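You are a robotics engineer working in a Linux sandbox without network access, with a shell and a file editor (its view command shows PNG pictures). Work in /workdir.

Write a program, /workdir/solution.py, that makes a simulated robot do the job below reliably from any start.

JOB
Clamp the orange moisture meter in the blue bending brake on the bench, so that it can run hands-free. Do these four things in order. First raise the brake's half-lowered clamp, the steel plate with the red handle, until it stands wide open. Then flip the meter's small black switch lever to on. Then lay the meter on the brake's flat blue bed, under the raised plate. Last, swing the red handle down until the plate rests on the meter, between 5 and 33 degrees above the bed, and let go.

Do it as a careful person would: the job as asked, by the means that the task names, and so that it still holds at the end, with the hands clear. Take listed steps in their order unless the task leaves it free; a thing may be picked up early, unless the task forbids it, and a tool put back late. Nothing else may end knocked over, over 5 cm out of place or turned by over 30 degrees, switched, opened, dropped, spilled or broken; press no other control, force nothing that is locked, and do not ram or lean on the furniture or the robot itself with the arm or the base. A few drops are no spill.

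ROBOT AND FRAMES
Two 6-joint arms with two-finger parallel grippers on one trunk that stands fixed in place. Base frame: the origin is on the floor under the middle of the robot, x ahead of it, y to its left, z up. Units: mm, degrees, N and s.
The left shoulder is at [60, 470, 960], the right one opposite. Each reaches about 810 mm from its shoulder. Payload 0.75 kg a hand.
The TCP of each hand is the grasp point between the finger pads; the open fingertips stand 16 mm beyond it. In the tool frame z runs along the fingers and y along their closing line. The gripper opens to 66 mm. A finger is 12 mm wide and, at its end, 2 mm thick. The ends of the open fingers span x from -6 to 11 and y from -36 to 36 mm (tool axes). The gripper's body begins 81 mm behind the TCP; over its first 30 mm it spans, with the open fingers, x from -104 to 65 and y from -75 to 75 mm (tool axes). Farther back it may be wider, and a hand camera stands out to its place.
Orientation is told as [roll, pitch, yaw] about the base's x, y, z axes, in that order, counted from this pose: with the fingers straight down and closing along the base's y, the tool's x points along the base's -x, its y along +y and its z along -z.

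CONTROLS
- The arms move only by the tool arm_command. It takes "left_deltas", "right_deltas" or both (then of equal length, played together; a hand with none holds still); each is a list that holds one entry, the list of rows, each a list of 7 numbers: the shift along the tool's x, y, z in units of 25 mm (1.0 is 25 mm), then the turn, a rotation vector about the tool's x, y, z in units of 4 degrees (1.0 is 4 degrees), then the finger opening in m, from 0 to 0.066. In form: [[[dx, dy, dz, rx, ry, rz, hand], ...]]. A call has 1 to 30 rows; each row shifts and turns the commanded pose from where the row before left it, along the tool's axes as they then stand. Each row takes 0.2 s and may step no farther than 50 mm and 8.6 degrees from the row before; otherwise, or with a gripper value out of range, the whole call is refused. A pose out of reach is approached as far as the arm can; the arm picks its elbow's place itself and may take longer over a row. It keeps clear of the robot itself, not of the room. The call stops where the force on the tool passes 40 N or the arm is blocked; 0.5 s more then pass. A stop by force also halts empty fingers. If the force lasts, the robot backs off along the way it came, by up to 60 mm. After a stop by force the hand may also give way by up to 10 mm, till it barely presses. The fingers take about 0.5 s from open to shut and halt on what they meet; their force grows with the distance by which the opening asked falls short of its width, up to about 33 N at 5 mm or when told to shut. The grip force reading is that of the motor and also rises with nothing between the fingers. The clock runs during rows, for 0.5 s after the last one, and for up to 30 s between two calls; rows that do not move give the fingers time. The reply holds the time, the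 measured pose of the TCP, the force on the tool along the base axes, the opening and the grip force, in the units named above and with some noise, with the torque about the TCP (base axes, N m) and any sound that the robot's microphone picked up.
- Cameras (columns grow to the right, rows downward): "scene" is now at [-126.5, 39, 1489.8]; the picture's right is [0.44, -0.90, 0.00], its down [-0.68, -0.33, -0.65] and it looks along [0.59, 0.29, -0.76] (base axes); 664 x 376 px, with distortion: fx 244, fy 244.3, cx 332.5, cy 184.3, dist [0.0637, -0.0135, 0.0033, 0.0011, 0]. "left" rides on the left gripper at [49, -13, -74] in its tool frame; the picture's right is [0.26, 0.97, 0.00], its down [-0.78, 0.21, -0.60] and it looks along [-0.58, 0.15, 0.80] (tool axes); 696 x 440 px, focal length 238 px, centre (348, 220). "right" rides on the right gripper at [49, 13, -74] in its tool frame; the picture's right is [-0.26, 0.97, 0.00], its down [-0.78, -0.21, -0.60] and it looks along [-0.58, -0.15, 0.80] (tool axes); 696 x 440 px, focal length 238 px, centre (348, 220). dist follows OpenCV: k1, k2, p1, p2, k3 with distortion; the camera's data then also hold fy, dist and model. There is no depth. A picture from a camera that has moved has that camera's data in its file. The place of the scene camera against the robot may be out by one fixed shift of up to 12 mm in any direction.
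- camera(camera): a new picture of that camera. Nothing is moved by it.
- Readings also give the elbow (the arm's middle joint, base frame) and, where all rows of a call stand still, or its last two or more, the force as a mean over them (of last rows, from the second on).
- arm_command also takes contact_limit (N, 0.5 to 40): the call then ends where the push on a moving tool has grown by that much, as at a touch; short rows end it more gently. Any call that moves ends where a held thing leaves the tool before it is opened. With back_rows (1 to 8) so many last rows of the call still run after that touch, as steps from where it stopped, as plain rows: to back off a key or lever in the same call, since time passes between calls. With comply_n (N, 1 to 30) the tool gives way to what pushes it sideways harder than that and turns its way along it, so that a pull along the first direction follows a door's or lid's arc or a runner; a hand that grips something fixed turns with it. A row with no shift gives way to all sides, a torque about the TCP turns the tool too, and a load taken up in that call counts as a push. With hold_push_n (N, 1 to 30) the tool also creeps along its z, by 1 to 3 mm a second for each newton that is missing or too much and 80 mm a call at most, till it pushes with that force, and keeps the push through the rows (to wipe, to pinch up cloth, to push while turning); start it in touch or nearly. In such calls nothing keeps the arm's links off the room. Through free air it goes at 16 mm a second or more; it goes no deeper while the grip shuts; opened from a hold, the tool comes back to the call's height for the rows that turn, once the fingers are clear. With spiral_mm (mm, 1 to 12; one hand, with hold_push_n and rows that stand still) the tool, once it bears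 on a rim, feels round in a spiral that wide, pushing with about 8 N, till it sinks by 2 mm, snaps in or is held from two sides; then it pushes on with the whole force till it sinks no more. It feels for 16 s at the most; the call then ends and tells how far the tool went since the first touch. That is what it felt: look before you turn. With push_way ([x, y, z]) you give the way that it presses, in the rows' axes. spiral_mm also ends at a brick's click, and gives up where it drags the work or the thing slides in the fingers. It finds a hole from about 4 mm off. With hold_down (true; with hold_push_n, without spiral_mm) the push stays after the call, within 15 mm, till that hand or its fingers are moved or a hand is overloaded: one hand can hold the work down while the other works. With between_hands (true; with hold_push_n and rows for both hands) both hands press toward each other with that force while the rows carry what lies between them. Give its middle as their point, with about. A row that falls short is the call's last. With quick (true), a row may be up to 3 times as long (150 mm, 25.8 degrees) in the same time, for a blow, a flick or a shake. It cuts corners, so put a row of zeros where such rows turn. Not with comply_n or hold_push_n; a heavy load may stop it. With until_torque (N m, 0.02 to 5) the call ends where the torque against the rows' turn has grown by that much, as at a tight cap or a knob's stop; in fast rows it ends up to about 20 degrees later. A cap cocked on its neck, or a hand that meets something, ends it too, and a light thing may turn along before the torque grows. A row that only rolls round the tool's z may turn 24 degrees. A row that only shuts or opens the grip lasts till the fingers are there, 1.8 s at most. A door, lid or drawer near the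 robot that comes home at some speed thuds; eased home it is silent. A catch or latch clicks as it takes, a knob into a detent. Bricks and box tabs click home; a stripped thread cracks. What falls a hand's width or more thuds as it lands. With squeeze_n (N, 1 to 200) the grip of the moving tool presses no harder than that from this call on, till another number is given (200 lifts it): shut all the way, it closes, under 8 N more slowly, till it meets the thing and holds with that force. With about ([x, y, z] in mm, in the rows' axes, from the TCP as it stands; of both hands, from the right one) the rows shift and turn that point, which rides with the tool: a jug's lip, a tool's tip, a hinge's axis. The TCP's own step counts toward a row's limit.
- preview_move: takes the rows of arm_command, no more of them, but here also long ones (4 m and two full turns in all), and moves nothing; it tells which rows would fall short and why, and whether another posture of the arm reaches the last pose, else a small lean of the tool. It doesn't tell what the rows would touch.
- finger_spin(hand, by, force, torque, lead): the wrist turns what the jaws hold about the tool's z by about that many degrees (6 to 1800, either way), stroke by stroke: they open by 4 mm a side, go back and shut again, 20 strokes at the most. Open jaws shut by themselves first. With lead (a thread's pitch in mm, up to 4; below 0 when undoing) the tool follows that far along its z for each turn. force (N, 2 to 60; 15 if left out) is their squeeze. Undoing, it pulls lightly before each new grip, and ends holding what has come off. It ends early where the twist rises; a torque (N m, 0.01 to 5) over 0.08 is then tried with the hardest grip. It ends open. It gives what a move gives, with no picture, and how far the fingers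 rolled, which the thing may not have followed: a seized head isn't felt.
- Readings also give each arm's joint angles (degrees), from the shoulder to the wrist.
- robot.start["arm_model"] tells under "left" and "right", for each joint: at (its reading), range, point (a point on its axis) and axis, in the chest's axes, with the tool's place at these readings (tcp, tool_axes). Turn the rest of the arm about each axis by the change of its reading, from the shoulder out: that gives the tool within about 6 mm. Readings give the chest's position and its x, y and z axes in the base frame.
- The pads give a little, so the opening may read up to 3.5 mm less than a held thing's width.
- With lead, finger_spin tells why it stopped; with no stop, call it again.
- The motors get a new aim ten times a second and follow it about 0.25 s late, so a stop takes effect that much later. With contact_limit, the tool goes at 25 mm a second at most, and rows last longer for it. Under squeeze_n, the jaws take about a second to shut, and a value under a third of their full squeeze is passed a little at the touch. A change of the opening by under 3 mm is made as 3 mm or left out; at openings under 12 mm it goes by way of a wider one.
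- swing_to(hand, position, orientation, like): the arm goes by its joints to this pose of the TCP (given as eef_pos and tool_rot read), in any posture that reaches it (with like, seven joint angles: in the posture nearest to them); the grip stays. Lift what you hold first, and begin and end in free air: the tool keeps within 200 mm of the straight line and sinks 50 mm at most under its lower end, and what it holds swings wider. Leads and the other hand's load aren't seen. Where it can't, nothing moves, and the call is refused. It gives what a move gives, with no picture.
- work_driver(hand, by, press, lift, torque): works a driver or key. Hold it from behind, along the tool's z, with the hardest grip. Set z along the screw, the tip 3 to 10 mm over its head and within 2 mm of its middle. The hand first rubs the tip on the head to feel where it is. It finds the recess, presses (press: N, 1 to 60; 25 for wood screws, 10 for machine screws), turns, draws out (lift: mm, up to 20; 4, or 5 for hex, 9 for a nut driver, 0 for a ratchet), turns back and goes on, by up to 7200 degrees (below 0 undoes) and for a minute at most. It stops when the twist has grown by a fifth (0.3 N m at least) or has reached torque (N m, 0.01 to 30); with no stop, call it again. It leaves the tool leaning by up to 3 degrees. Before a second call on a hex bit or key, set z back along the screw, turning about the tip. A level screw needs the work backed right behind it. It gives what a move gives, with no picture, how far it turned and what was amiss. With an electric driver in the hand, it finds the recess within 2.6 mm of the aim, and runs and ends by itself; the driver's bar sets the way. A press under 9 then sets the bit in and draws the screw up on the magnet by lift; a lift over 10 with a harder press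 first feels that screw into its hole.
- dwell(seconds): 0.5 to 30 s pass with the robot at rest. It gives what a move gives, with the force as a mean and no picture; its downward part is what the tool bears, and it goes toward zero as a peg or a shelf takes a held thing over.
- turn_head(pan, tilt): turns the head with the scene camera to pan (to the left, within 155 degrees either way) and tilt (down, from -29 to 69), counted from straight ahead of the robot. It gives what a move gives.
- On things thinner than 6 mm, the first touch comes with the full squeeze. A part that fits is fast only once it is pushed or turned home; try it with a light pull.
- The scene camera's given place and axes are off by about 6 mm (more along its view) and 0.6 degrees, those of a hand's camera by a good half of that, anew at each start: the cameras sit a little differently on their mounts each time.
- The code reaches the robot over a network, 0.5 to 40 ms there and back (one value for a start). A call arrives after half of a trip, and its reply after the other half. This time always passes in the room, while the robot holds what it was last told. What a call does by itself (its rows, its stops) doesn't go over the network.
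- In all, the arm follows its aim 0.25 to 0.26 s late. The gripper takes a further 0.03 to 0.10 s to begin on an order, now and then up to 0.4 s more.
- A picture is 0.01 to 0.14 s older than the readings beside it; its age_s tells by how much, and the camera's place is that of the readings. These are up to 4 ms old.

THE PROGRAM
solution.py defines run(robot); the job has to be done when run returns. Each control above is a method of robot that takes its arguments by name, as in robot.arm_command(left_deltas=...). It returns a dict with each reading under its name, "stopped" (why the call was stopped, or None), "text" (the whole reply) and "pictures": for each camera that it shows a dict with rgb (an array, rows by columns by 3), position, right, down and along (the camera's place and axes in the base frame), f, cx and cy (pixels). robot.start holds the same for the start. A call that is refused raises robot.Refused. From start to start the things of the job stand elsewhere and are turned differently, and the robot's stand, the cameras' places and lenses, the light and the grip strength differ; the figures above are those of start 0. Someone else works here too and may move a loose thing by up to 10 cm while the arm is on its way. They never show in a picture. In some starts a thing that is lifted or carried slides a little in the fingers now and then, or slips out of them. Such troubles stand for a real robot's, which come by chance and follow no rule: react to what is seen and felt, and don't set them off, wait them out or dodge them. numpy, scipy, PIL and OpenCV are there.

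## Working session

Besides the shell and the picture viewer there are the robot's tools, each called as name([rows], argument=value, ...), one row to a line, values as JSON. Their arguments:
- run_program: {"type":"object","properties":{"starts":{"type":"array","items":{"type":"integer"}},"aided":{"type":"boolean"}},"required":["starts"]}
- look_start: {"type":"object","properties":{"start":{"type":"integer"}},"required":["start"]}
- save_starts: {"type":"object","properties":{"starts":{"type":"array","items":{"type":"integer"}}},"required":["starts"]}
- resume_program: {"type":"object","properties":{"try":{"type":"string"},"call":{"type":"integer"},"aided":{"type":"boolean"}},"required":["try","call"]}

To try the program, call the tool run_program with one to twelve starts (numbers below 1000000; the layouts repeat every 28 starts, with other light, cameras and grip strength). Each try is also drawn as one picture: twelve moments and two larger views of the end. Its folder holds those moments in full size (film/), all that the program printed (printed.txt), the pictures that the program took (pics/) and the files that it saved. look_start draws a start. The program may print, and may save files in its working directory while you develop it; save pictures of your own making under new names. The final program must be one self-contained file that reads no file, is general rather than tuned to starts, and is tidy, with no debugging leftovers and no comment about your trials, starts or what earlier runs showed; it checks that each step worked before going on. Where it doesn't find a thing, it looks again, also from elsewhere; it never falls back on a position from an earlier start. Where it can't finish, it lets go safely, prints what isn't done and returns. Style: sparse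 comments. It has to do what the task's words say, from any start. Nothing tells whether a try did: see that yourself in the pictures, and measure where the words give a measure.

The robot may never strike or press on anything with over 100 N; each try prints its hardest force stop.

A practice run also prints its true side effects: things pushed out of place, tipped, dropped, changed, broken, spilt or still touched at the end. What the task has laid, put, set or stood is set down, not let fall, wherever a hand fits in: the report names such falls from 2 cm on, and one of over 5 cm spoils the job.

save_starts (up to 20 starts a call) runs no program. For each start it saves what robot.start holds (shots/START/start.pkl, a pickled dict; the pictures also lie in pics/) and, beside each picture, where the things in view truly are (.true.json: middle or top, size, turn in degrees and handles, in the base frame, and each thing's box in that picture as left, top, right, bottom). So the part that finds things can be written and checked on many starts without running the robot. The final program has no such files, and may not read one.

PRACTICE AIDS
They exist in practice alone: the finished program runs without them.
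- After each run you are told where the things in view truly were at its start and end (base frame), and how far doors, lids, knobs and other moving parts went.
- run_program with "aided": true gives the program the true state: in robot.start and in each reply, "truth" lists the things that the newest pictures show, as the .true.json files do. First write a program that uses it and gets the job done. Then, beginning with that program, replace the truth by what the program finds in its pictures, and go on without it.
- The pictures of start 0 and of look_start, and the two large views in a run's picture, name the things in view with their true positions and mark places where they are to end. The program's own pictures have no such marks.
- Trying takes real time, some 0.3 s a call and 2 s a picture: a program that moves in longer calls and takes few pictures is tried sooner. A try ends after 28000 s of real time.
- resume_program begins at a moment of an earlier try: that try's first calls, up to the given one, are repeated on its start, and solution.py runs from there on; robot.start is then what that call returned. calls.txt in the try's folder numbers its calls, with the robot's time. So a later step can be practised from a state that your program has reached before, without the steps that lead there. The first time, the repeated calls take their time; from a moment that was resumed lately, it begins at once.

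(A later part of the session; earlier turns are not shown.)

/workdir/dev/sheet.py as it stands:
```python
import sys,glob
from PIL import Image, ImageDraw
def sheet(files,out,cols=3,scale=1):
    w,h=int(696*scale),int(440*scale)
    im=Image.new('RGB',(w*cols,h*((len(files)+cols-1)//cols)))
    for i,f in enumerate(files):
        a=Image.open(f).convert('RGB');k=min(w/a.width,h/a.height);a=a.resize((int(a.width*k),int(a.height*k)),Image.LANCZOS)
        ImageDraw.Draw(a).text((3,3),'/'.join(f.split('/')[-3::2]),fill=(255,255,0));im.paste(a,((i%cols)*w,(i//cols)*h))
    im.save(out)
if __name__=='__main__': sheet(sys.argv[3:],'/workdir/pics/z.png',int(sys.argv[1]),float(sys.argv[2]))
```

```bash
cd /workdir && cat src/f_sight.py; cat dev/k2.py
```

```text
# How far the meter may shift (mm) and turn (degrees) between two looks.
LYING_SPREAD = np.array([4, 4, 0.3, 0.1, 0.1, 3])
HELD_SPREAD = np.array([1.5, 4, 3, 4, 1, 1.5])
# The share of each outline that a fit must find in a picture to go unquestioned.
SOUND = {"bench": 0.66, "brake": 0.52, "meter": 0.52, "display": 0.7}


class Sight:
    """What is known of the brake and the meter. The brake, once found, anchors all cameras."""

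    def __init__(self, rig):
        self.rig = rig
        self.brake = self.angle = self.meter = None
        self.lit = False
        self.looked_from = {}
        self.scene_error = np.zeros(6)
        self.mounts = {}

    def places(self, angle, meter):
        places = {"bench": self.brake, "brake": self.brake, "clamp": self.brake @ clamp_frame(angle)}
        return places if meter is None else {**places, "meter": meter, "display": meter}

    def calibrate(self, arm, picture):
        """Find how a hand's camera sits on its mount from the open fingers in its picture."""
        view = View(picture)
        given = inverse(arm.read_pose) @ view.camera
        fit = Fit(view, {"fingers": [(finger_outline(), "any")]}, {},
                  lambda v: (nudged(given, v), {"fingers": np.eye(4)}), np.zeros(6), [3.5] * 3 + [0.3] * 3, 40, 400)
        if fit.share("fingers") > self.mounts.get(arm.side, (0, None))[0]:
            self.mounts[arm.side] = fit.share("fingers"), nudged(given, fit.values)

    def hand_view(self, arm):
        picture = self.rig.picture(arm.side)
        if self.mounts[arm.side][0] < 0.8 and arm.reading("opening") > OPEN - 1:
            self.calibrate(arm, picture)
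        view, mount = View(picture), self.mounts[arm.side][1]
        view.camera = arm.pose @ mount
        for corners in finger_corners(arm.reading("opening")):
            a, b, c, d = view.project(apply(inverse(mount), corners))
            wedge = [d + 900 * unit(d - a) - [0, 200], d, a, b, b + 900 * unit(c - b), [a[0] + 2000 * np.sign(d[0] - a[0]), 900]]
            cv2.fillPoly(view.blocked, [np.int32(wedge)], 1)
        view.blocked = cv2.dilate(view.blocked, np.ones((7, 7)))
        self.block_arms(view, [other for other in self.rig.arms.values() if other is not arm])
        return view

    def scene_view(self):
        view = View(self.rig.picture("scene"))
        view.camera = nudged(view.camera, self.scene_error)
        self.block_arms(view, self.rig.arms.values())
        return view

    @staticmethod
    def block_arms(view, arms):
        for arm in arms:
            centres, radii = arm.spheres(arm.q, arm.reading("opening"))
            centres = apply(inverse(view.camera), centres)
            for centre, radius in zip(centres, radii):
                if centre[2] > radius + 10 and np.abs(centre[:2]).max() < 1.9 * centre[2]:
                    size = view.focus[0] * radius / centre[2]
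                    cv2.circle(view.blocked, tuple(map(int, view.project(centre))), int(size), 1, -1)

    def find_brake(self, view):
        guess, angle, score = search_brake(view)
        fit = Fit(view, {name: OUTLINES[name] for name in ("brake", "clamp")}, {name: SOLIDS[name] for name in ("brake", "clamp")},
                  lambda v: (shifted(view.camera, [0, 0, v[5]]), {"brake": slid(guess, v), "clamp": slid(guess, v) @ clamp_frame(v[4])}),
                  [0, 0, 0, 0, angle, 0], [10, 10, 3, 4, 5, 7], 14)
        if score < 0.5 or min(fit.share("brake"), fit.share("clamp")) < 0.45:
            return False
        self.brake, self.angle = slid(guess, fit.values), fit.values[4]
        self.scene_error[2] += fit.values[5]
        view.camera = shifted(view.camera, [0, 0, fit.values[5]])
        return True

    def match(self, view, pivot, camera_spread, angle, meter, meter_spread, held=False, reach=30, guesses=200):
        """Fit the camera's error about a pivot, the clamp's angle (a guess and its spread) and the meter's pose at once."""
        centre = apply(inverse(meter), pivot) if held else np.zeros(3)

        def arrange(v):
            error = nudge_about(pivot, v)
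            moved = None if meter is None else meter @ nudge_about(centre, v[7:])
            return error @ view.camera, self.places(v[6], error @ moved if held else moved)

        names = self.places(0, meter)
        fit = Fit(view, {name: OUTLINES[name] for name in names}, {name: SOLIDS[name] for name in names if name in SOLIDS},
                  arrange, np.r_[np.zeros(6), angle[0], np.zeros(6)],
                  np.r_[np.repeat(camera_spread, 3), angle[1], meter_spread], reach, guesses)
        fit.camera, places = arrange(fit.values)
        fit.angle, fit.meter = fit.values[6], places.get("meter")
        astray = any(fit.seen[name] > 40 and fit.share(name) < 0.36 for name in ("bench", "brake"))
        fit.anchored = (fit.clear("brake") or fit.clear("bench")) and not astray
        fit.sound = fit.surprise < 4 and all(fit.seen[name] < 8 or fit.share(name) > SOUND[name] for name in SOUND.keys() & names)
        fit.clamp_clear = fit.clear("brake", share=0.42) and fit.clear("clamp", share=0.45)
        fit.meter_clear = meter is not None and fit.clear("meter", 12, 0.4) and fit.clear("display", 5, 0.5)
        fit.meter_gone = meter is not None and fit.seen["meter"] > 20 and fit.share("meter") < 0.25
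        return fit

    def search(self, view, camera_spread, *rivals):
        """The best fit among the rivals and the places where a view seems to show the meter, or None."""
        fits = [self.match(view, view.camera[:3, 3], camera_spread, (self.angle, 0.5), guess, (5, 5, 0.3, 0.1, 0.1, 6),
                           reach=16, guesses=100) for guess in search_meter(view, self.brake)]
        return max((fit for fit in (*rivals, *fits) if fit.meter_clear), default=None,
                   key=lambda fit: (fit.matched["meter"] + fit.matched["display"]) * fit.share("display"))

    def on_bed(self, meter):
        return meter[..., 2, 3] - self.brake[2, 3] > BED_Z / 2

    def lay_flat(self, meter):
        """A lying meter's pose, put level on the bed or the bench."""
        return flat_pose(*meter[:2, 3], self.brake[2, 3] + BED_Z * self.on_bed(meter), yaw_of(meter))

    def beneath(self, meter):
        """Where a lifted meter would lie if it were lowered straight down."""
        x, y, z = apply(inverse(self.brake), meter[:3, 3])
        over_bed = z > BED_Z / 2 and BRAKE_BODY.distance(np.array([x, y, BED_Z])) < 3
        return flat_pose(*meter[:2, 3], self.brake[2, 3] + BED_Z * over_bed, yaw_of(meter))

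    def survey(self):
        """Update the clamp and the meter from the scene camera's picture."""
        view = self.scene_view()

        def match(angle):
            return self.match(view, view.camera[:3, 3], (3, 0.5), (angle, 3), self.meter, (3, 3, 0.3, 0.1, 0.1, 3), reach=12)

        fit = match(self.angle)
        if fit.seen["clamp"] > 40 and not fit.clear("clamp"):
            fit = max([fit, *map(match, range(4, 86, 9))], key=lambda fit: fit.score)
        if fit.clear("brake"):
            view.camera = fit.camera
        if fit.clear("clamp"):
            self.angle = fit.angle
        fit = self.search(view, (1, 0.2), fit) or fit
        if fit.meter_clear:
            self.meter = self.lay_flat(fit.meter)
        return fit

    def doubt(self, arm):
        """How far, in mm and degrees, a hand may be from where it is taken to be."""
        travel = np.linalg.norm((arm.q - self.looked_from.get(arm.side, 1e3)) * MM_PER_DEGREE)
        return np.array([min(2 + 0.02 * travel, 10), min(0.7 + 0.005 * travel, 2.5)])

    def correct(self, arm, camera):
        tool = camera @ inverse(self.mounts[arm.side][1])
        arm.shift, arm.twist = tool[:3, 3] - arm.read_pose[:3, 3], tool[:3, :3] @ arm.read_pose[:3, :3].T
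        self.looked_from[arm.side] = arm.q
        for other in self.rig.arms.values():
            if other.side not in self.looked_from:
                # About half of the error is the scene camera's, which both arms share.
                other.shift = arm.shift * [0.5, 0.5, 0]

    def look_at_clamp(self, arm, angle_spread):
        """Correct an arm's pose and the clamp's angle from its camera's picture."""
        view, spread, tcp = self.hand_view(arm), self.doubt(arm), arm.pose[:3, 3]
        fits = []
        for jolt in np.random.default_rng(0).normal(size=(6, 6)) * np.repeat(0.7 * spread, 3):
            fits.append(self.match(view, tcp, spread, (self.angle, angle_spread), self.meter, LYING_SPREAD, reach=36, guesses=300))
            fit = max(fits, key=lambda fit: fit.score)
            if fit.clear("brake") and fit.clear("clamp"):
                break
            view.camera = nudge_about(tcp, jolt) @ fit.camera
        if fit.clamp_clear:
            self.correct(arm, fit.camera)
            self.angle = fit.angle
        return fit

    def look(self, arm, held=None):
        """Correct an arm's pose and the meter's from its camera's picture. held is the meter's pose in the hand."""
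        view, spread, tcp, angle = self.hand_view(arm), self.doubt(arm), arm.pose[:3, 3], (self.angle, 0.3)
        meter, freedom = (self.meter, LYING_SPREAD) if held is None else (arm.pose @ held, HELD_SPREAD)
        fit = self.match(view, tcp, spread, angle, meter, freedom, held is not None)
        if not (fit.sound and fit.meter_clear):
            if held is None:
                # The meter may have been moved: go by the surroundings alone, then seek it anew.
                around = self.match(view, tcp, spread + (2, 0.4), angle, None, freedom, reach=36, guesses=400)
                view.camera = around.camera
                other, handicap = self.search(view, spread / 2), around.surprise + 4
            else:
                other, handicap = self.match(view, tcp, spread + (8, 1), angle, meter, 2.2 * freedom, True, 66, 1000), 10
            if other and (other.meter_clear, other.score - handicap) > (fit.meter_clear, fit.score):
                fit = other
        if fit.anchored or (fit.meter_clear and held is None):
            self.correct(arm, fit.camera)
        if fit.meter_clear:
            meter = arm.pose @ self.mounts[arm.side][1] @ inverse(fit.camera) @ fit.meter
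            self.meter = meter if held is not None else self.lay_flat(meter)
            view.camera = fit.camera
            lit = shows_digits(view, fit.meter)
            self.lit = self.lit if lit is None else lit
        return fit
exec(open('/workdir/dev/rp.py').read())
R=Replay('035_start218');sight=R.sight
nominal={}
for side,arm in R.rig.arms.items():
    e=next(e for e in R.ev if e.get('side')==side);R.rig.state=dict(e['state']);nominal[side]=inverse(arm.read_pose)@View(load(e['file'])).camera
for e in R.ev:
    if e['i']<=25: R.step(e)
parked=dict(R.rig.state)
_m=Sight.match
def match(self,*a,**k):
    f=_m(self,*a,**k);L=None if f.meter is None else inverse(self.brake)@f.meter
    print('     m',f.values[:6],' '.join('%s %d/%.2f'%(n[:2],f.seen[n],f.share(n)) for n in f.seen),'score %.1f sur %.1f'%(f.score,f.surprise),f.sound,f.meter_clear,None if L is None else (L[:3,3],round(yaw_of(L),1)));return f
Sight.match=match
d='/workdir/runs/033_start218/pics/'
for f in sorted(os.listdir(d)):
    if not f.endswith('png') or int(f[:3])<30 or int(f[:3])>52: continue
    R.file=d+f;R.rig.state=dict(parked)
    if 'scene' in f: fit=sight.survey()
    else:
        arm=R.rig.arms['right'];T=View(load(R.file)).camera@inverse(nominal['right'])
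        R.rig.state.update({'right_eef_pos':T[:3,3],'right_tool_rot':Rotation.from_matrix(T[:3,:3]@DOWN).as_euler('xyz',degrees=True),'right_joint angles':np.insert(arm.kin.solve(T)[0],2,0)})
        fit=sight.look(arm)
    L=inverse(sight.brake)@sight.meter;print(f,fit.meter_clear,L[:3,3],round(yaw_of(L),1))
print('true',inverse(R.true_brake)@flat_pose(507,-34,860,-58)@pose([0,-6.5,0]))
```

```bash
cd /workdir && d=runs/037_start308/pics; python3 dev/sheet.py 2 1 $d/213_left.png $d/219_left.png $d/226_left.png $d/233_left.png $d/240_left.png $d/242_left.png; cat dev/rp.py; sed -n 1,12p runs/037_start308/calls.txt | cut -c1-250; tail -55 runs/037_start308/calls.txt | cut -c1-200; cat $d/213_left.json
```

```text
"""Replays the looks of recorded runs with the present Sight."""
import sys,os,glob,json,pickle,re,copy,time
os.environ['OMP_NUM_THREADS']=os.environ['OPENBLAS_NUM_THREADS']='1'
from PIL import Image
SRC=os.environ.get('SRC','/workdir/src')
exec(''.join(open(f).read() for f in sorted(glob.glob(SRC+'/[a-z]_*.py'))))
cv2.setNumThreads(1)
np.set_printoptions(precision=1,suppress=True,linewidth=200)
START=pickle.load(open('/workdir/shots/0/start.pkl','rb'))
def load(f):
    p=json.load(open(f[:-4]+'.json'));p['rgb']=np.array(Image.open(f).convert('RGB'));return p
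class Fake:
    def __init__(s): s.start=dict(START)
def events(run):
    d=f'/workdir/runs/{run}';LOG=pickle.load(open(d+'/log.pkl','rb'))
    cams=[i+1 for i,x in enumerate(LOG) if x[0]=='camera']
    files=sorted((f for f in glob.glob(d+'/pics/*.png') if not os.path.basename(f).startswith('000')),key=lambda f:int(os.path.basename(f).split('_')[0]))
    assert len(cams)==len(files)
    ev=[];state=dict(START);done=0
    for ln in open(d+'/dbg.txt'):
        w=ln.split();i=int(w[0])
        if w[1] not in('LOOK','CLOOK','SURVEY','=='): continue
        for x in LOG[done:i]: state.update(x[2])
        done=i
        if w[1]=='==':
            ev.append(dict(i=i,kind=w[2]));continue
        a=float(re.search(r' a(-?[\d.]+)',ln).group(1))
        ev.append(dict(i=i,kind=w[1],side=LOG[i-1][1]['camera'],held=w[3]=='held',state=dict(state),file=files[cams.index(i)],angle=a,
                       T={t['name']:t for t in LOG[i-1][2].get('truth') or []},line=ln))
    return d,files,ev
def true_meter(T):
    m=T.get('moisture meter')
    return None if m is None else flat_pose(*m['centre'][:2],m['centre'][2]-14,m['yaw'])@pose([0,-6.5,0])
class Replay:
    def __init__(s,run):
        s.run=run;s.d,files,s.ev=events(run);s.rig=Rig(Fake());s.sight=Sight(s.rig);s.rig.picture=lambda c:load(s.file);s.held=None
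        for side,arm in s.rig.arms.items():
            e=next((e for e in s.ev if e.get('side')==side),None);p=load(f'{s.d}/pics/000_{side}.png')
            if e:
                s.rig.state=dict(e['state']);q=load(e['file']);p.update({k:q[k] for k in('position','right','down','along')})
            s.sight.calibrate(arm,p)
        s.rig.state=dict(START);s.file=files[0];assert s.sight.find_brake(s.sight.scene_view())
        c=next(e['T']['flashing brake clamp'] for e in s.ev if 'flashing brake clamp' in e.get('T',{}))
        s.true_brake=pose(np.array(c['pivot'])-[0,0,121])
    def step(s,e):
        sight=s.sight
        if e['kind']=='let_go' and sight.meter is not None: sight.meter=sight.beneath(sight.meter);s.held=None
        if 'file' not in e: return
        s.rig.state,s.file=dict(e['state']),e['file']
        if e['kind']=='SURVEY': s.held=None;return sight.survey()
        arm=s.rig.arms[e['side']]
        if e['kind']=='CLOOK':
            if abs(sight.angle-e['angle'])>4: sight.angle=e['angle']
            return sight.look_at_clamp(arm,3)
        if not e['held']:
            if s.held is not None: sight.meter=sight.lay_flat(sight.meter)
            return sight.look(arm)
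        if s.held is None: s.held=inverse(arm.pose)@sight.meter;s.held[1,3]=0
        fit=sight.look(arm,s.held)
        if fit.meter_clear: s.held=inverse(arm.pose)@sight.meter
        sight.meter=arm.pose@s.held
        return fit
    def error(s,e):
        t=true_meter(e['T'])
        if t is None or s.sight.meter is None: return None
        a,b=inverse(s.sight.brake)@s.sight.meter,inverse(s.true_brake)@t
        return np.r_[a[:3,3]-b[:3,3],wrap(yaw_of(a)-yaw_of(b))]
RUNS=[os.path.basename(r) for p in('011','012','017','021','026') for r in sorted(glob.glob(f'/workdir/runs/{p}_*')) if not r.endswith('012_start42')]
1 0.2 s camera
2 0.5 s camera
3 8.8 s arm_command
4 11.8 s arm_command
5 19.0 s arm_command
6 21.5 s arm_command
7 21.6 s camera
8 23.7 s arm_command
9 23.7 s camera
10 25.5 s arm_command
11 27.2 s arm_command
12 28.8 s arm_command
166 338.3 s arm_command
167 339.3 s arm_command
168 339.3 s camera
169 340.9 s arm_command
170 340.9 s camera
171 341.8 s arm_command
172 344.0 s arm_command
173 346.6 s arm_command
174 349.3 s arm_command
175 349.3 s camera
176 356.2 s arm_command
177 356.9 s arm_command
178 363.8 s arm_command
179 367.4 s arm_command
180 367.4 s camera
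181 376.9 s arm_command
182 380.4 s arm_command
183 380.4 s camera
184 390.1 s arm_command
185 393.6 s arm_command
186 393.7 s camera
187 403.3 s arm_command
188 406.9 s arm_command
189 406.9 s camera
190 416.6 s arm_command
191 420.3 s arm_command
192 420.3 s camera
193 429.7 s arm_command
194 433.2 s arm_command
195 433.2 s camera
196 442.9 s arm_command
197 446.6 s arm_command
198 446.6 s camera
199 456.2 s arm_command
200 459.5 s arm_command
201 459.5 s camera
202 469.2 s arm_command
203 472.7 s arm_command
204 472.8 s camera
205 477.3 s arm_command
206 477.4 s camera
207 479.1 s arm_command
208 480.9 s arm_command
209 482.6 s arm_command
210 484.4 s arm_command
211 490.5 s arm_command
212 491.5 s arm_command
213 492.2 s arm_command
214 494.0 s arm_command
215 495.9 s arm_command
216 497.6 s arm_command
217 497.7 s camera
218 505.4 s arm_command
219 510.1 s arm_command
220 510.1 s camera
{"position": [315.6, 241.9, 1114.0], "right": [0.2601, 0.1363, 0.9559], "down": [-0.2238, -0.9545, 0.1969], "along": [0.9393, -0.2651, -0.2177], "f": 238.1, "cx": 348.0, "cy": 220.0, "age_s": 0.04}
```

View /workdir/pics/z.png

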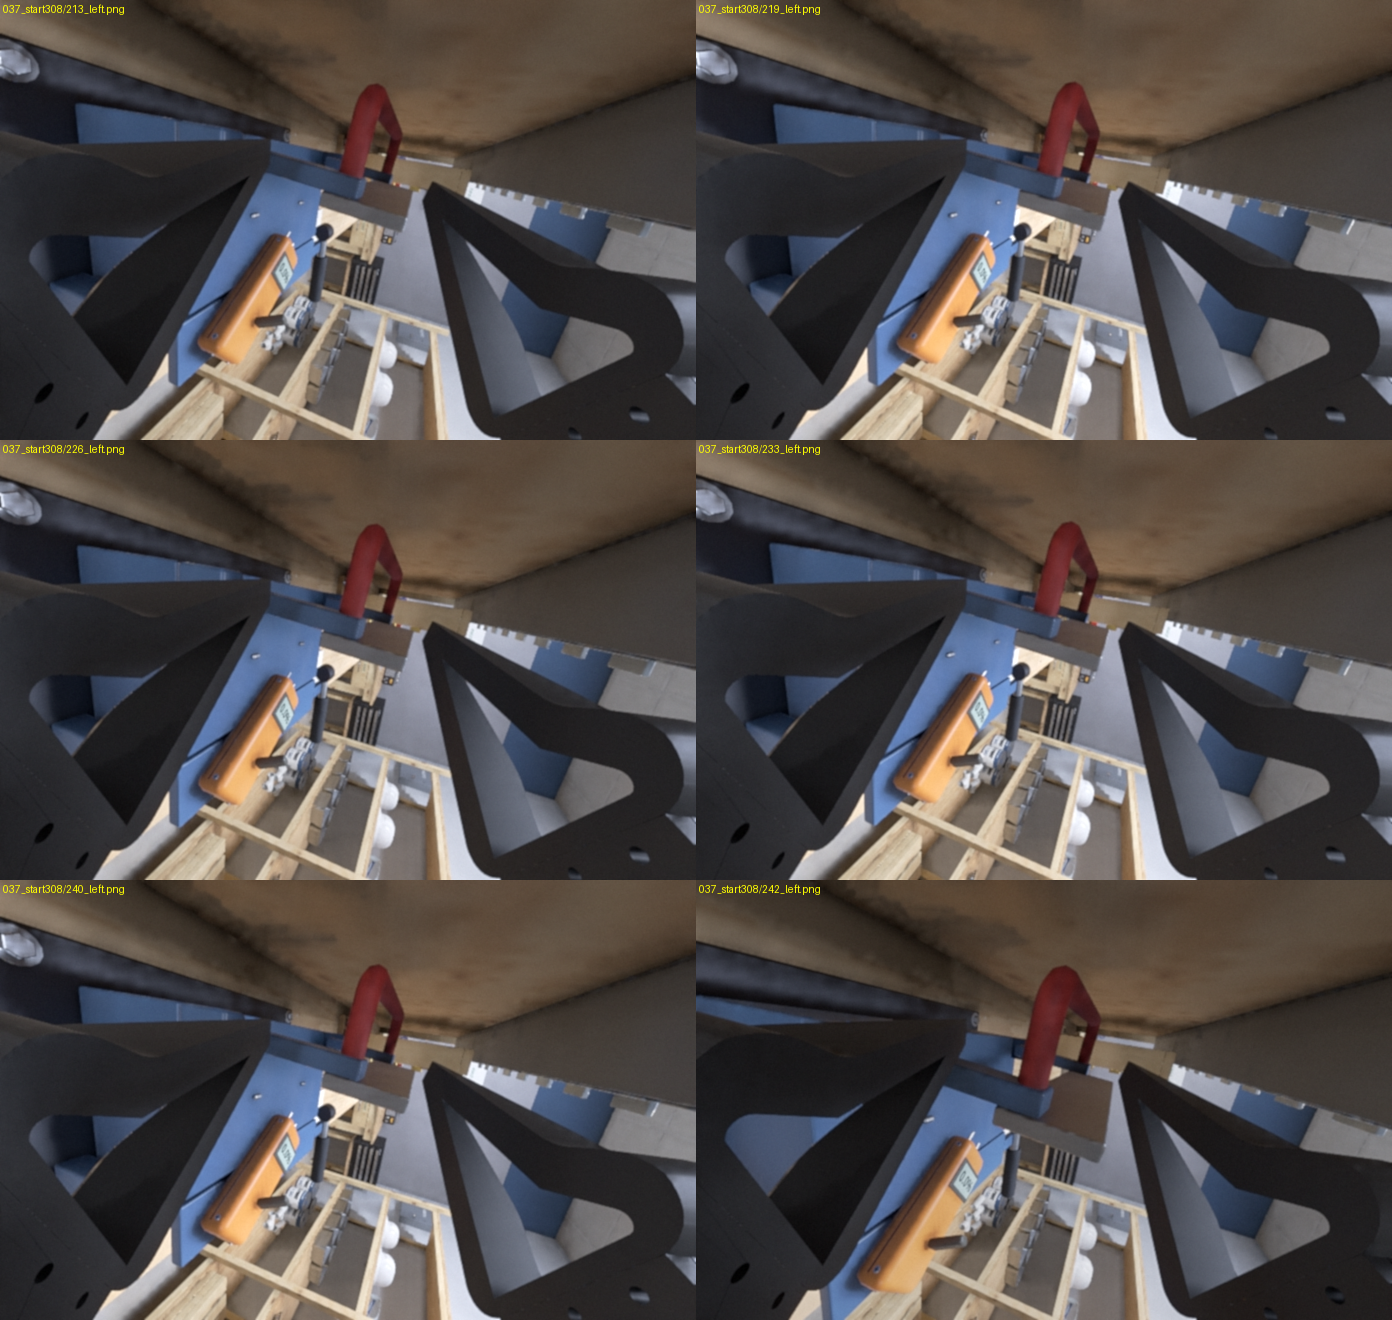

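```bash
cd /workdir && cat src/d_see.py; sed -n 1,140p src/e_find.py; grep -n "def handle_pose" -A14 src/*.py
```

```text
# ---------------------------------------------------------------- pictures

SHAPE_SLACK = 0.3


class View:
    """A picture with its camera, and the colour maps that edges are sought in."""

    def __init__(self, picture):
        u, _, vt = np.linalg.svd(np.array([picture["right"], picture["down"], picture["along"]], float).T)
        self.camera = pose(picture["position"], u @ vt)
        self.focus = np.array([picture["f"], picture.get("fy", picture["f"])])
        self.centre = np.array([picture["cx"], picture["cy"]])
        self.dist = np.array(picture.get("dist", np.zeros(5)), float)
        self.rgb = cv2.GaussianBlur(np.asarray(picture["rgb"], np.float32), (0, 0), 0.7)
        self.size = np.array(self.rgb.shape[1::-1])
        self.blocked = np.zeros(self.rgb.shape[:2], np.uint8)
        r, g, b = np.moveaxis(np.log(self.rgb + 12), 2, 0)
        root = np.sqrt(self.rgb + 4)
        self.maps = {"any": np.dstack([g, 2 * (b - r)]) / 0.25,
                     "light": g / 0.25,
                     "blue": (b - r) / 0.25,
                     "red": (r - g - np.abs(g - b)) / 0.2,
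                     "orange": (root[..., 0] - root[..., 1]) / 0.6}

    def project(self, points):
        """Pixels of points given in the camera's frame."""
        xy = points[..., :2] / np.maximum(points[..., 2:], 1.0)
        x, y = np.moveaxis(np.clip(xy, -1.9, 1.9), -1, 0)
        k1, k2, p1, p2, k3 = self.dist
        r2 = x * x + y * y
        radial = 1 + r2 * (k1 + r2 * (k2 + r2 * k3))
        bent = [x * radial + 2 * p1 * x * y + p2 * (r2 + 2 * x * x), y * radial + p1 * (r2 + 2 * y * y) + 2 * p2 * x * y]
        return np.stack(bent, -1) * self.focus + self.centre

    def shows(self, pixels):
        inside = ((pixels > 4) & (pixels < self.size - 5)).all(-1)
        x, y = np.moveaxis(np.clip(pixels, 0, self.size - 1).astype(int), -1, 0)
        return inside & (self.blocked[y, x] == 0)

    def sample(self, image, pixels):
        flat = pixels.reshape(-1, pixels.shape[-2], 2).astype(np.float32)
        out = cv2.remap(image, flat, None, cv2.INTER_LINEAR, borderMode=cv2.BORDER_REPLICATE)
        return out.reshape(pixels.shape[:-1] + (-1,))

    def edges(self, kind, pixels, normals, reach, keep=5):
        """Offsets along the normals, and strengths, of the clearest steps down in a colour map."""
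        offsets = np.arange(-reach - 1.5, reach + 1.6, 0.5)
        spots = pixels[:, None] + offsets[:, None] * normals[:, None]
        colour = self.sample(self.maps[kind], spots)
        step = colour[:, :-4] - colour[:, 4:]
        step = np.linalg.norm(step, axis=2) if kind == "any" else step[..., 0]
        a, b, c = step[:, :-2], step[:, 1:-1], step[:, 2:]
        offsets = offsets[3:-3] + 0.25 * (c - a) / np.maximum(2 * b - a - c, 1e-6)
        strength = np.where((b >= a) & (b > c) & (b > 0.2) & self.shows(spots[:, 3:-3]), np.tanh(b), 0)
        best = np.argsort(-strength, axis=1)[:, :keep]
        return np.take_along_axis(np.clip(offsets, -99, 99), best, 1), np.take_along_axis(strength, best, 1)


# An outline gives, for an eye in its own frame, points with their tangent steps and outward directions.

def segment(a, b, outward, step):
    a, b = np.asarray(a, float), np.asarray(b, float)
    count = max(1, int(np.linalg.norm(b - a) / step))
    points = a + (np.arange(count)[:, None] + 0.5) / count * (b - a)
    return np.stack(np.broadcast_arrays(points, (b - a) / count, outward), 1)


def box_edges(solid, step):
    parts = []
    for F, half in zip(solid.frames, solid.half):
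        for axis, s, t in itertools.product(range(3), (-1, 1), (-1, 1)):
            side, along = np.roll([0, s, t], axis), np.roll([1, 0, 0], axis)
            parts.append(segment(*apply(F, [(side - along) * half, (side + along) * half]), F[:3, :3] @ side, step))
    return np.concatenate(parts)


def frame_edges(x, y0, y1, z, step):
    corners = np.array([(-x, y0, z), (x, y0, z), (x, y1, z), (-x, y1, z)], float)
    return np.concatenate([segment(a, b, unit(np.cross(UP, b - a)), step)
                           for a, b in zip(corners, np.roll(corners, -1, 0))])


def sharp(edges):
    return lambda eye: edges


def rounded(edges, radius):
    """The silhouette of tubes round these edges; of only their outer quarter, where they have an outside."""
    centre, step, outward = np.moveaxis(edges, 1, 0)
    tangent = unit(step)

    def outline(eye):
        toward = eye - centre
        toward -= tangent * (toward * tangent).sum(1, keepdims=True)
        lean = np.minimum(radius / np.linalg.norm(toward, axis=1, keepdims=True), 1)
        normals = [lean * unit(toward) + way * np.sqrt(1 - lean ** 2) * np.cross(tangent, unit(toward)) for way in (-1, 1)]
        return np.concatenate([np.stack([centre + radius * n, step, n], 1)[(n * outward).min(1) >= 0] for n in normals])
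    return outline


class Fit:
    """Finds the values at which the outlines of some things lie on a picture's edges.

    things maps a name to (outline, colour map) pairs. arrange(values) gives the camera's pose and
    each thing's pose; solids maps names to the boxes that hide what lies behind them.
    """

    def __init__(self, view, things, solids, arrange, start, spread, reach=30, guesses=150):
        self.view, self.things, self.solids, self.arrange = view, things, solids, arrange
        self.start, self.spread = np.array(start, float), np.array(spread, float)
        self.values = self.start.copy()
        rng = np.random.default_rng(0)
        rounds = ((reach, guesses, 1.0, (reach / 5, reach / 8, 3, 2, 1.5)), (reach / 3, guesses // 5, 0.25, (3, 2, 1.5, 1.2)),
                  (4, 1, 0, (1.5, 1.2, 1.0)), (3, 1, 0, (1.0, 1.0)))
        for reach, count, scatter, blurs in rounds:
            trials = rng.normal(size=(max(count, 1), len(self.spread))) * scatter
            trials[0] = 0
            self.refine(reach, trials, blurs)

    def gather(self, reach):
        view = self.view
        camera, poses = self.arrange(self.values)
        nudged = [self.arrange(self.values + 0.01 * d) for d in np.diag(self.spread)]
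        solid = [item for name, boxes in self.solids.items() for item in boxes.moved(poses[name]).items]
        found = []
        for name, outlines in self.things.items():
            T = inverse(camera) @ poses[name]
            for outline, kind in outlines:
                point, step, outward = np.moveaxis(outline(inverse(T)[:3, 3]), 1, 0)
                seen = view.shows(view.project(apply(T, point))) & (apply(T, point)[:, 2] > 25)
                if solid:
                    seen &= ~Boxes(solid).hides(camera[:3, 3], apply(poses[name], point))
                if not seen.any():
                    continue
                point, step, outward = point[seen], step[seen], outward[seen]
                pixel = view.project(apply(T, point))
                along = view.project(apply(T, point + step)) - pixel
                normal = unit(along[:, ::-1] * [1, -1] + 1e-9)
                normal *= np.sign(((view.project(apply(T, point + outward)) - pixel) * normal).sum(1) + 1e-9)[:, None]
                slope = [((view.project(apply(inverse(c) @ p[name], point)) - pixel) * normal).sum(1) * 100 for c, p in nudged]
                weight = np.minimum(np.linalg.norm(along, axis=1) / 4, 1.5)
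                slack = np.hypot(1, SHAPE_SLACK * view.focus[0] / apply(T, point)[:, 2:])
                offsets, strengths = view.edges(kind, pixel, normal, reach)
                found.append((np.full(len(point), name), weight, np.transpose(slope) / slack, offsets / slack, strengths))
        return [np.concatenate(column) for column in zip(*found)]

    def refine(self, reach, trials, blurs):
        self.seen, self.matched = dict.fromkeys(self.things, 0.0), dict.fromkeys(self.things, 0.0)
        self.score = self.surprise = 0.0
        found = self.gather(reach)
        if not found:
            return
        names, weight, slope, offsets, strengths = found
        gone = (self.values - self.start) / self.spread
        for blur in (*blurs, blurs[-1]):
            likely = strengths * np.exp(-0.5 * ((offsets - (trials @ slope.T)[..., None]) / blur) ** 2)
            target, match = offsets[np.arange(len(offsets)), likely.argmax(2)], likely.max(2) * weight
            score = 0.4 * match.sum(1) - 0.5 * ((trials + gone) ** 2).sum(1)
            pull = match[..., None] * slope / blur ** 2
            information = np.swapaxes(pull, 1, 2) @ slope + np.eye(len(gone))
            trials = np.linalg.solve(information, ((pull * target[..., None]).sum(1) - gone)[..., None])[..., 0]
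        best = score.argmax()
        self.values = self.values + trials[best] * self.spread
        self.score = score[best]
        self.surprise = 0.5 * ((trials[best] + gone) ** 2).sum()
        for name in self.things:
            self.seen[name], self.matched[name] = weight[names == name].sum(), match[best, names == name].sum()

    def share(self, name):
        return self.matched[name] / max(self.seen[name], 1e-6)

    def clear(self, name, length=40.0, share=0.5):
        return self.seen[name] > length and self.share(name) > share


# ---------------------------------------------------------------- shapes

FINGER = np.array([(8.6, 33.2, 16.0), (-1.3, 33.0, 16.0), (-20.0, 37.7, -40.0), (17.4, 49.4, -25.0)])


def finger_corners(opening):
    """Each finger's two tip corners, then a point on its inner edge and one on its outer ridge."""
    return [(FINGER + [0, (opening - OPEN) / 2, 0]) * [1, way, 1] for way in (-1, 1)]


def finger_outline():
    return sharp(np.concatenate([
        part for a, b, c, d in finger_corners(OPEN)
        for part in (segment(a, b, UP, 2), segment(b, c, [-1, 0, 0], 3), segment(a, d, [0, np.sign(a[1]), 0.5], 2))]))


def handle_outline(step):
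    x, (_, y, z) = BAR_HALF, BAR
    tubes = [((15 - x, y, z), (x - 15, y, z)), ((-x, y, 14), (-x, y, z - 14)), ((x, y, 14), (x, y, z - 14))]
    return rounded(np.concatenate([segment(a, b, np.zeros(3), step) for a, b in tubes]), BAR_RADIUS)


OUTLINES = {
    "bench": [(sharp(segment((*BENCH_CORNER, 0), (150, BENCH_CORNER[1], 0), [0, -1, 0], 5)), "any"),
              (sharp(segment((*BENCH_CORNER, 0), (BENCH_CORNER[0], 60, 0), [-1, 0, 0], 5)), "any")],
    "brake": [(sharp(box_edges(BRAKE_BODY, 5)), "any")],
    "clamp": [(sharp(box_edges(CLAMP_PLATE, 6)), "any"), (handle_outline(3), "red")],
    "meter": [(rounded(box_edges(boxes([(-20.4, 20.4, -57.8, 57.8, 7.4, 20.2)]), 2.5), 7.45), "orange")],
    "display": [(sharp(frame_edges(24.0, 15.6, 45.3, DISPLAY_Z, 2)), "orange")]}
SOLIDS = {"brake": BRAKE_BODY + Boxes(SURROUNDINGS.items[1:]),
          "clamp": CLAMP_PLATE + Boxes((T, np.add(spans, [2.3, -2.3] * 3)) for T, spans in CLAMP_HANDLE.items),
          "meter": boxes([(-23, 23, -60, 60, 0, 27)])}


# ---------------------------------------------------------------- searching

def colour_at(view, image, points):
    """A map's values at points of the room, and which of these the picture shows."""
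    local = apply(inverse(view.camera), points.reshape(-1, 3)).reshape(points.shape)
    pixels = view.project(local)
    return view.sample(image, pixels)[..., 0], view.shows(pixels) & (local[..., 2] > 25)


def search_brake(view):
    """The place and clamp angle at which the bed looks bluest and the handle reddest."""
    blue, red = (np.clip(view.maps[kind] / 2, 0, 1) for kind in ("blue", "red"))
    bed = np.array([(x, y, BED_Z) for x in (-118, -60, 0, 60, 118) for y in (-187, -150, -115)], float)
    beside = np.array([(x, -212, BED_Z) for x in (-110, -55, 0, 55, 110)] + [(x, -175, BED_Z) for x in (-150, 150)], float)
    bar = BAR + np.outer(np.linspace(-80, 80, 5), [1, 0, 0])
    x, y, yaw = np.mgrid[330:900:8, -250:520:8, -24:25:8].reshape(3, -1)
    places = pose(np.c_[x, y, np.full(len(x), BENCH_Z)], turn(2, yaw))

    def mean(image, points):
        chunks = [np.prod(colour_at(view, image, apply(part, points)), 0).mean(1)
                  for part in np.array_split(places, len(places) // 20000 + 1)]
        return np.concatenate(chunks)

    score = mean(blue, bed) - 0.7 * mean(blue, beside)
    keep = np.argsort(-score)[:400]
    places, score = places[keep], score[keep]
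    angles = np.arange(0.0, 86.0, 5.0)
    total = score + 0.4 * np.array([mean(cv2.dilate(red, np.ones((3, 3))), apply(clamp_frame(a), bar)) for a in angles])
    i, j = np.unravel_index(total.argmax(), total.shape)
    return places[j], angles[i], total[i, j]


def search_meter(view, brake, count=3):
    """The likeliest poses of an orange case with a grey display on the bench or on the bed."""
    root = np.sqrt(view.rgb + 4)
    orange = np.clip(np.minimum(root[..., 0] - root[..., 1], 2 * (root[..., 1] - root[..., 2])), 0, 3.5)
    cell = 3.0
    y, x = np.mgrid[-380:140:cell, -360:330:cell]
    v, u = np.mgrid[-30:31, -30:31] * cell
    walls = SOLIDS["brake"].moved(brake)
    found = []
    for level, allowed in ((0.0, (x > -290) & (y > -315) & ((np.abs(x) > 140) | (y < -150))),
                           (BED_Z, (np.abs(x) < 145) & (y > -215) & (y < -20))):
        points = apply(brake, np.dstack([x, y, np.full(x.shape, level + 24)]))
        colour, seen = colour_at(view, orange, points)
        seen = (seen & ~walls.hides(view.camera[:3, 3], points.reshape(-1, 3)).reshape(x.shape)).astype(np.float32)

        def mean(mask):
            mask = mask.astype(np.float32) / mask.sum()
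            share = cv2.filter2D(seen, -1, mask)
            return cv2.filter2D(colour * seen, -1, mask) / np.maximum(share, 1e-3), share

        for yaw in range(-180, 180, 8):
            across, along, _ = np.moveaxis(np.dstack([u, v, 0 * u]) @ turn(2, yaw), 2, 0)
            inside = (np.abs(across) < 26) & (np.abs(along) < 63)
            around = (np.abs(across) < 46) & (np.abs(along) < 83) & ((np.abs(across) > 33) | (np.abs(along) > 70))
            (case, shown), (rim, _) = mean(inside & (np.abs(along - 30) > 17)), mean(around)
            display, display_shown = mean((np.abs(across) < 20) & (np.abs(along - 30) < 11))
            score = (case - rim + 0.3 * (case - display) * display_shown) * np.minimum(shown / 0.8, 1) * allowed
            i = np.unravel_index(score.argmax(), score.shape)
            found.append((score[i], brake @ flat_pose(x[i], y[i], level, yaw)))
    best = []
    for score, T in sorted(found, key=lambda item: -item[0]):
        if score > 0.45 and all(gap(T, other)[0] > 25 or gap(T, other)[1] > 40 for other in best):
            best.append(T)
    return best[:count]


def shows_digits(view, meter):
    """Whether the display is lit; None where the view doesn't tell."""
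    y, x = np.mgrid[22:40, -18:19]
    points = apply(meter, np.dstack([x, y, np.full(x.shape, DISPLAY_Z)]))
    light, seen = colour_at(view, view.maps["light"], points)
    seen &= ~boxes([(-11, 11, -46, -9, 28, 61)], meter).hides(view.camera[:3, 3], points.reshape(-1, 3)).reshape(x.shape)
    top, bottom = view.project(apply(inverse(view.camera), points[[0, -1], 18]))
    if seen.mean() < 0.35 or np.linalg.norm(top - bottom) < 14:
        return None
    ink = cv2.morphologyEx(light, cv2.MORPH_BLACKHAT, np.ones((7, 7)))[seen]
    glare = np.percentile(colour_at(view, view.rgb[..., 1], points)[0][seen], 95) > 230
    return True if np.percentile(ink, 85) > 0.7 else False if np.percentile(ink, 95) < 0.3 and not glare else None


def nudged(T, values):
    """A pose shifted by three values and turned by three more about its own origin."""
    return pose(T[:3, 3] + values[:3], from_vector(values[3:6]) @ T[:3, :3])


def nudge_about(pivot, values):
    return nudged(pose(pivot), values) @ pose(-pivot)


def slid(T, values):
    return pose(T[:3, 3] + values[:3], turn(2, values[3]) @ T[:3, :3])
src/g_plan.py:15:def handle_pose(angle):
src/g_plan.py-16-    """The grasp of the handle's near leg in the brake's frame. It pivots a little to stay off the bed and wall."""
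src/g_plan.py-17-    nod = -10 + 30 * (np.asarray(angle, float) - 15) / 70
src/g_plan.py-18-    axes = turn(2, 22) @ turn(1, -nod) @ np.array([[0, 0, 1], [0, -1, 0], [1, 0, 0.0]])
src/g_plan.py-19-    return clamp_frame(angle) @ pose([-BAR_HALF, BAR[1], 32], axes) @ pose([0, 0, 5])
src/g_plan.py-20-
src/g_plan.py-21-
src/g_plan.py-22-def backed(T, by):
src/g_plan.py-23-    return T @ pose([0, 0, -by])
src/g_plan.py-24-
src/g_plan.py-25-
src/g_plan.py-26-CARRIES = [(along, tilt, facing) for facing in (1, -1) for tilt in (-15, 0, 10, 20, 30, 38, 44, 50, 55, 60)
src/g_plan.py-27-           for along in (-36, -22, -10, 2, 14)]
src/g_plan.py-28-CARRY_POSES = np.array([grasp_pose(along * facing, tilt, facing) for along, tilt, facing in CARRIES])
src/g_plan.py-29-CARRY_COSTS = np.array([0.12 * abs(along + 7 * np.sin(np.radians(tilt))) + 2 * (tilt < 0) for along, tilt, _ in CARRIES])
```

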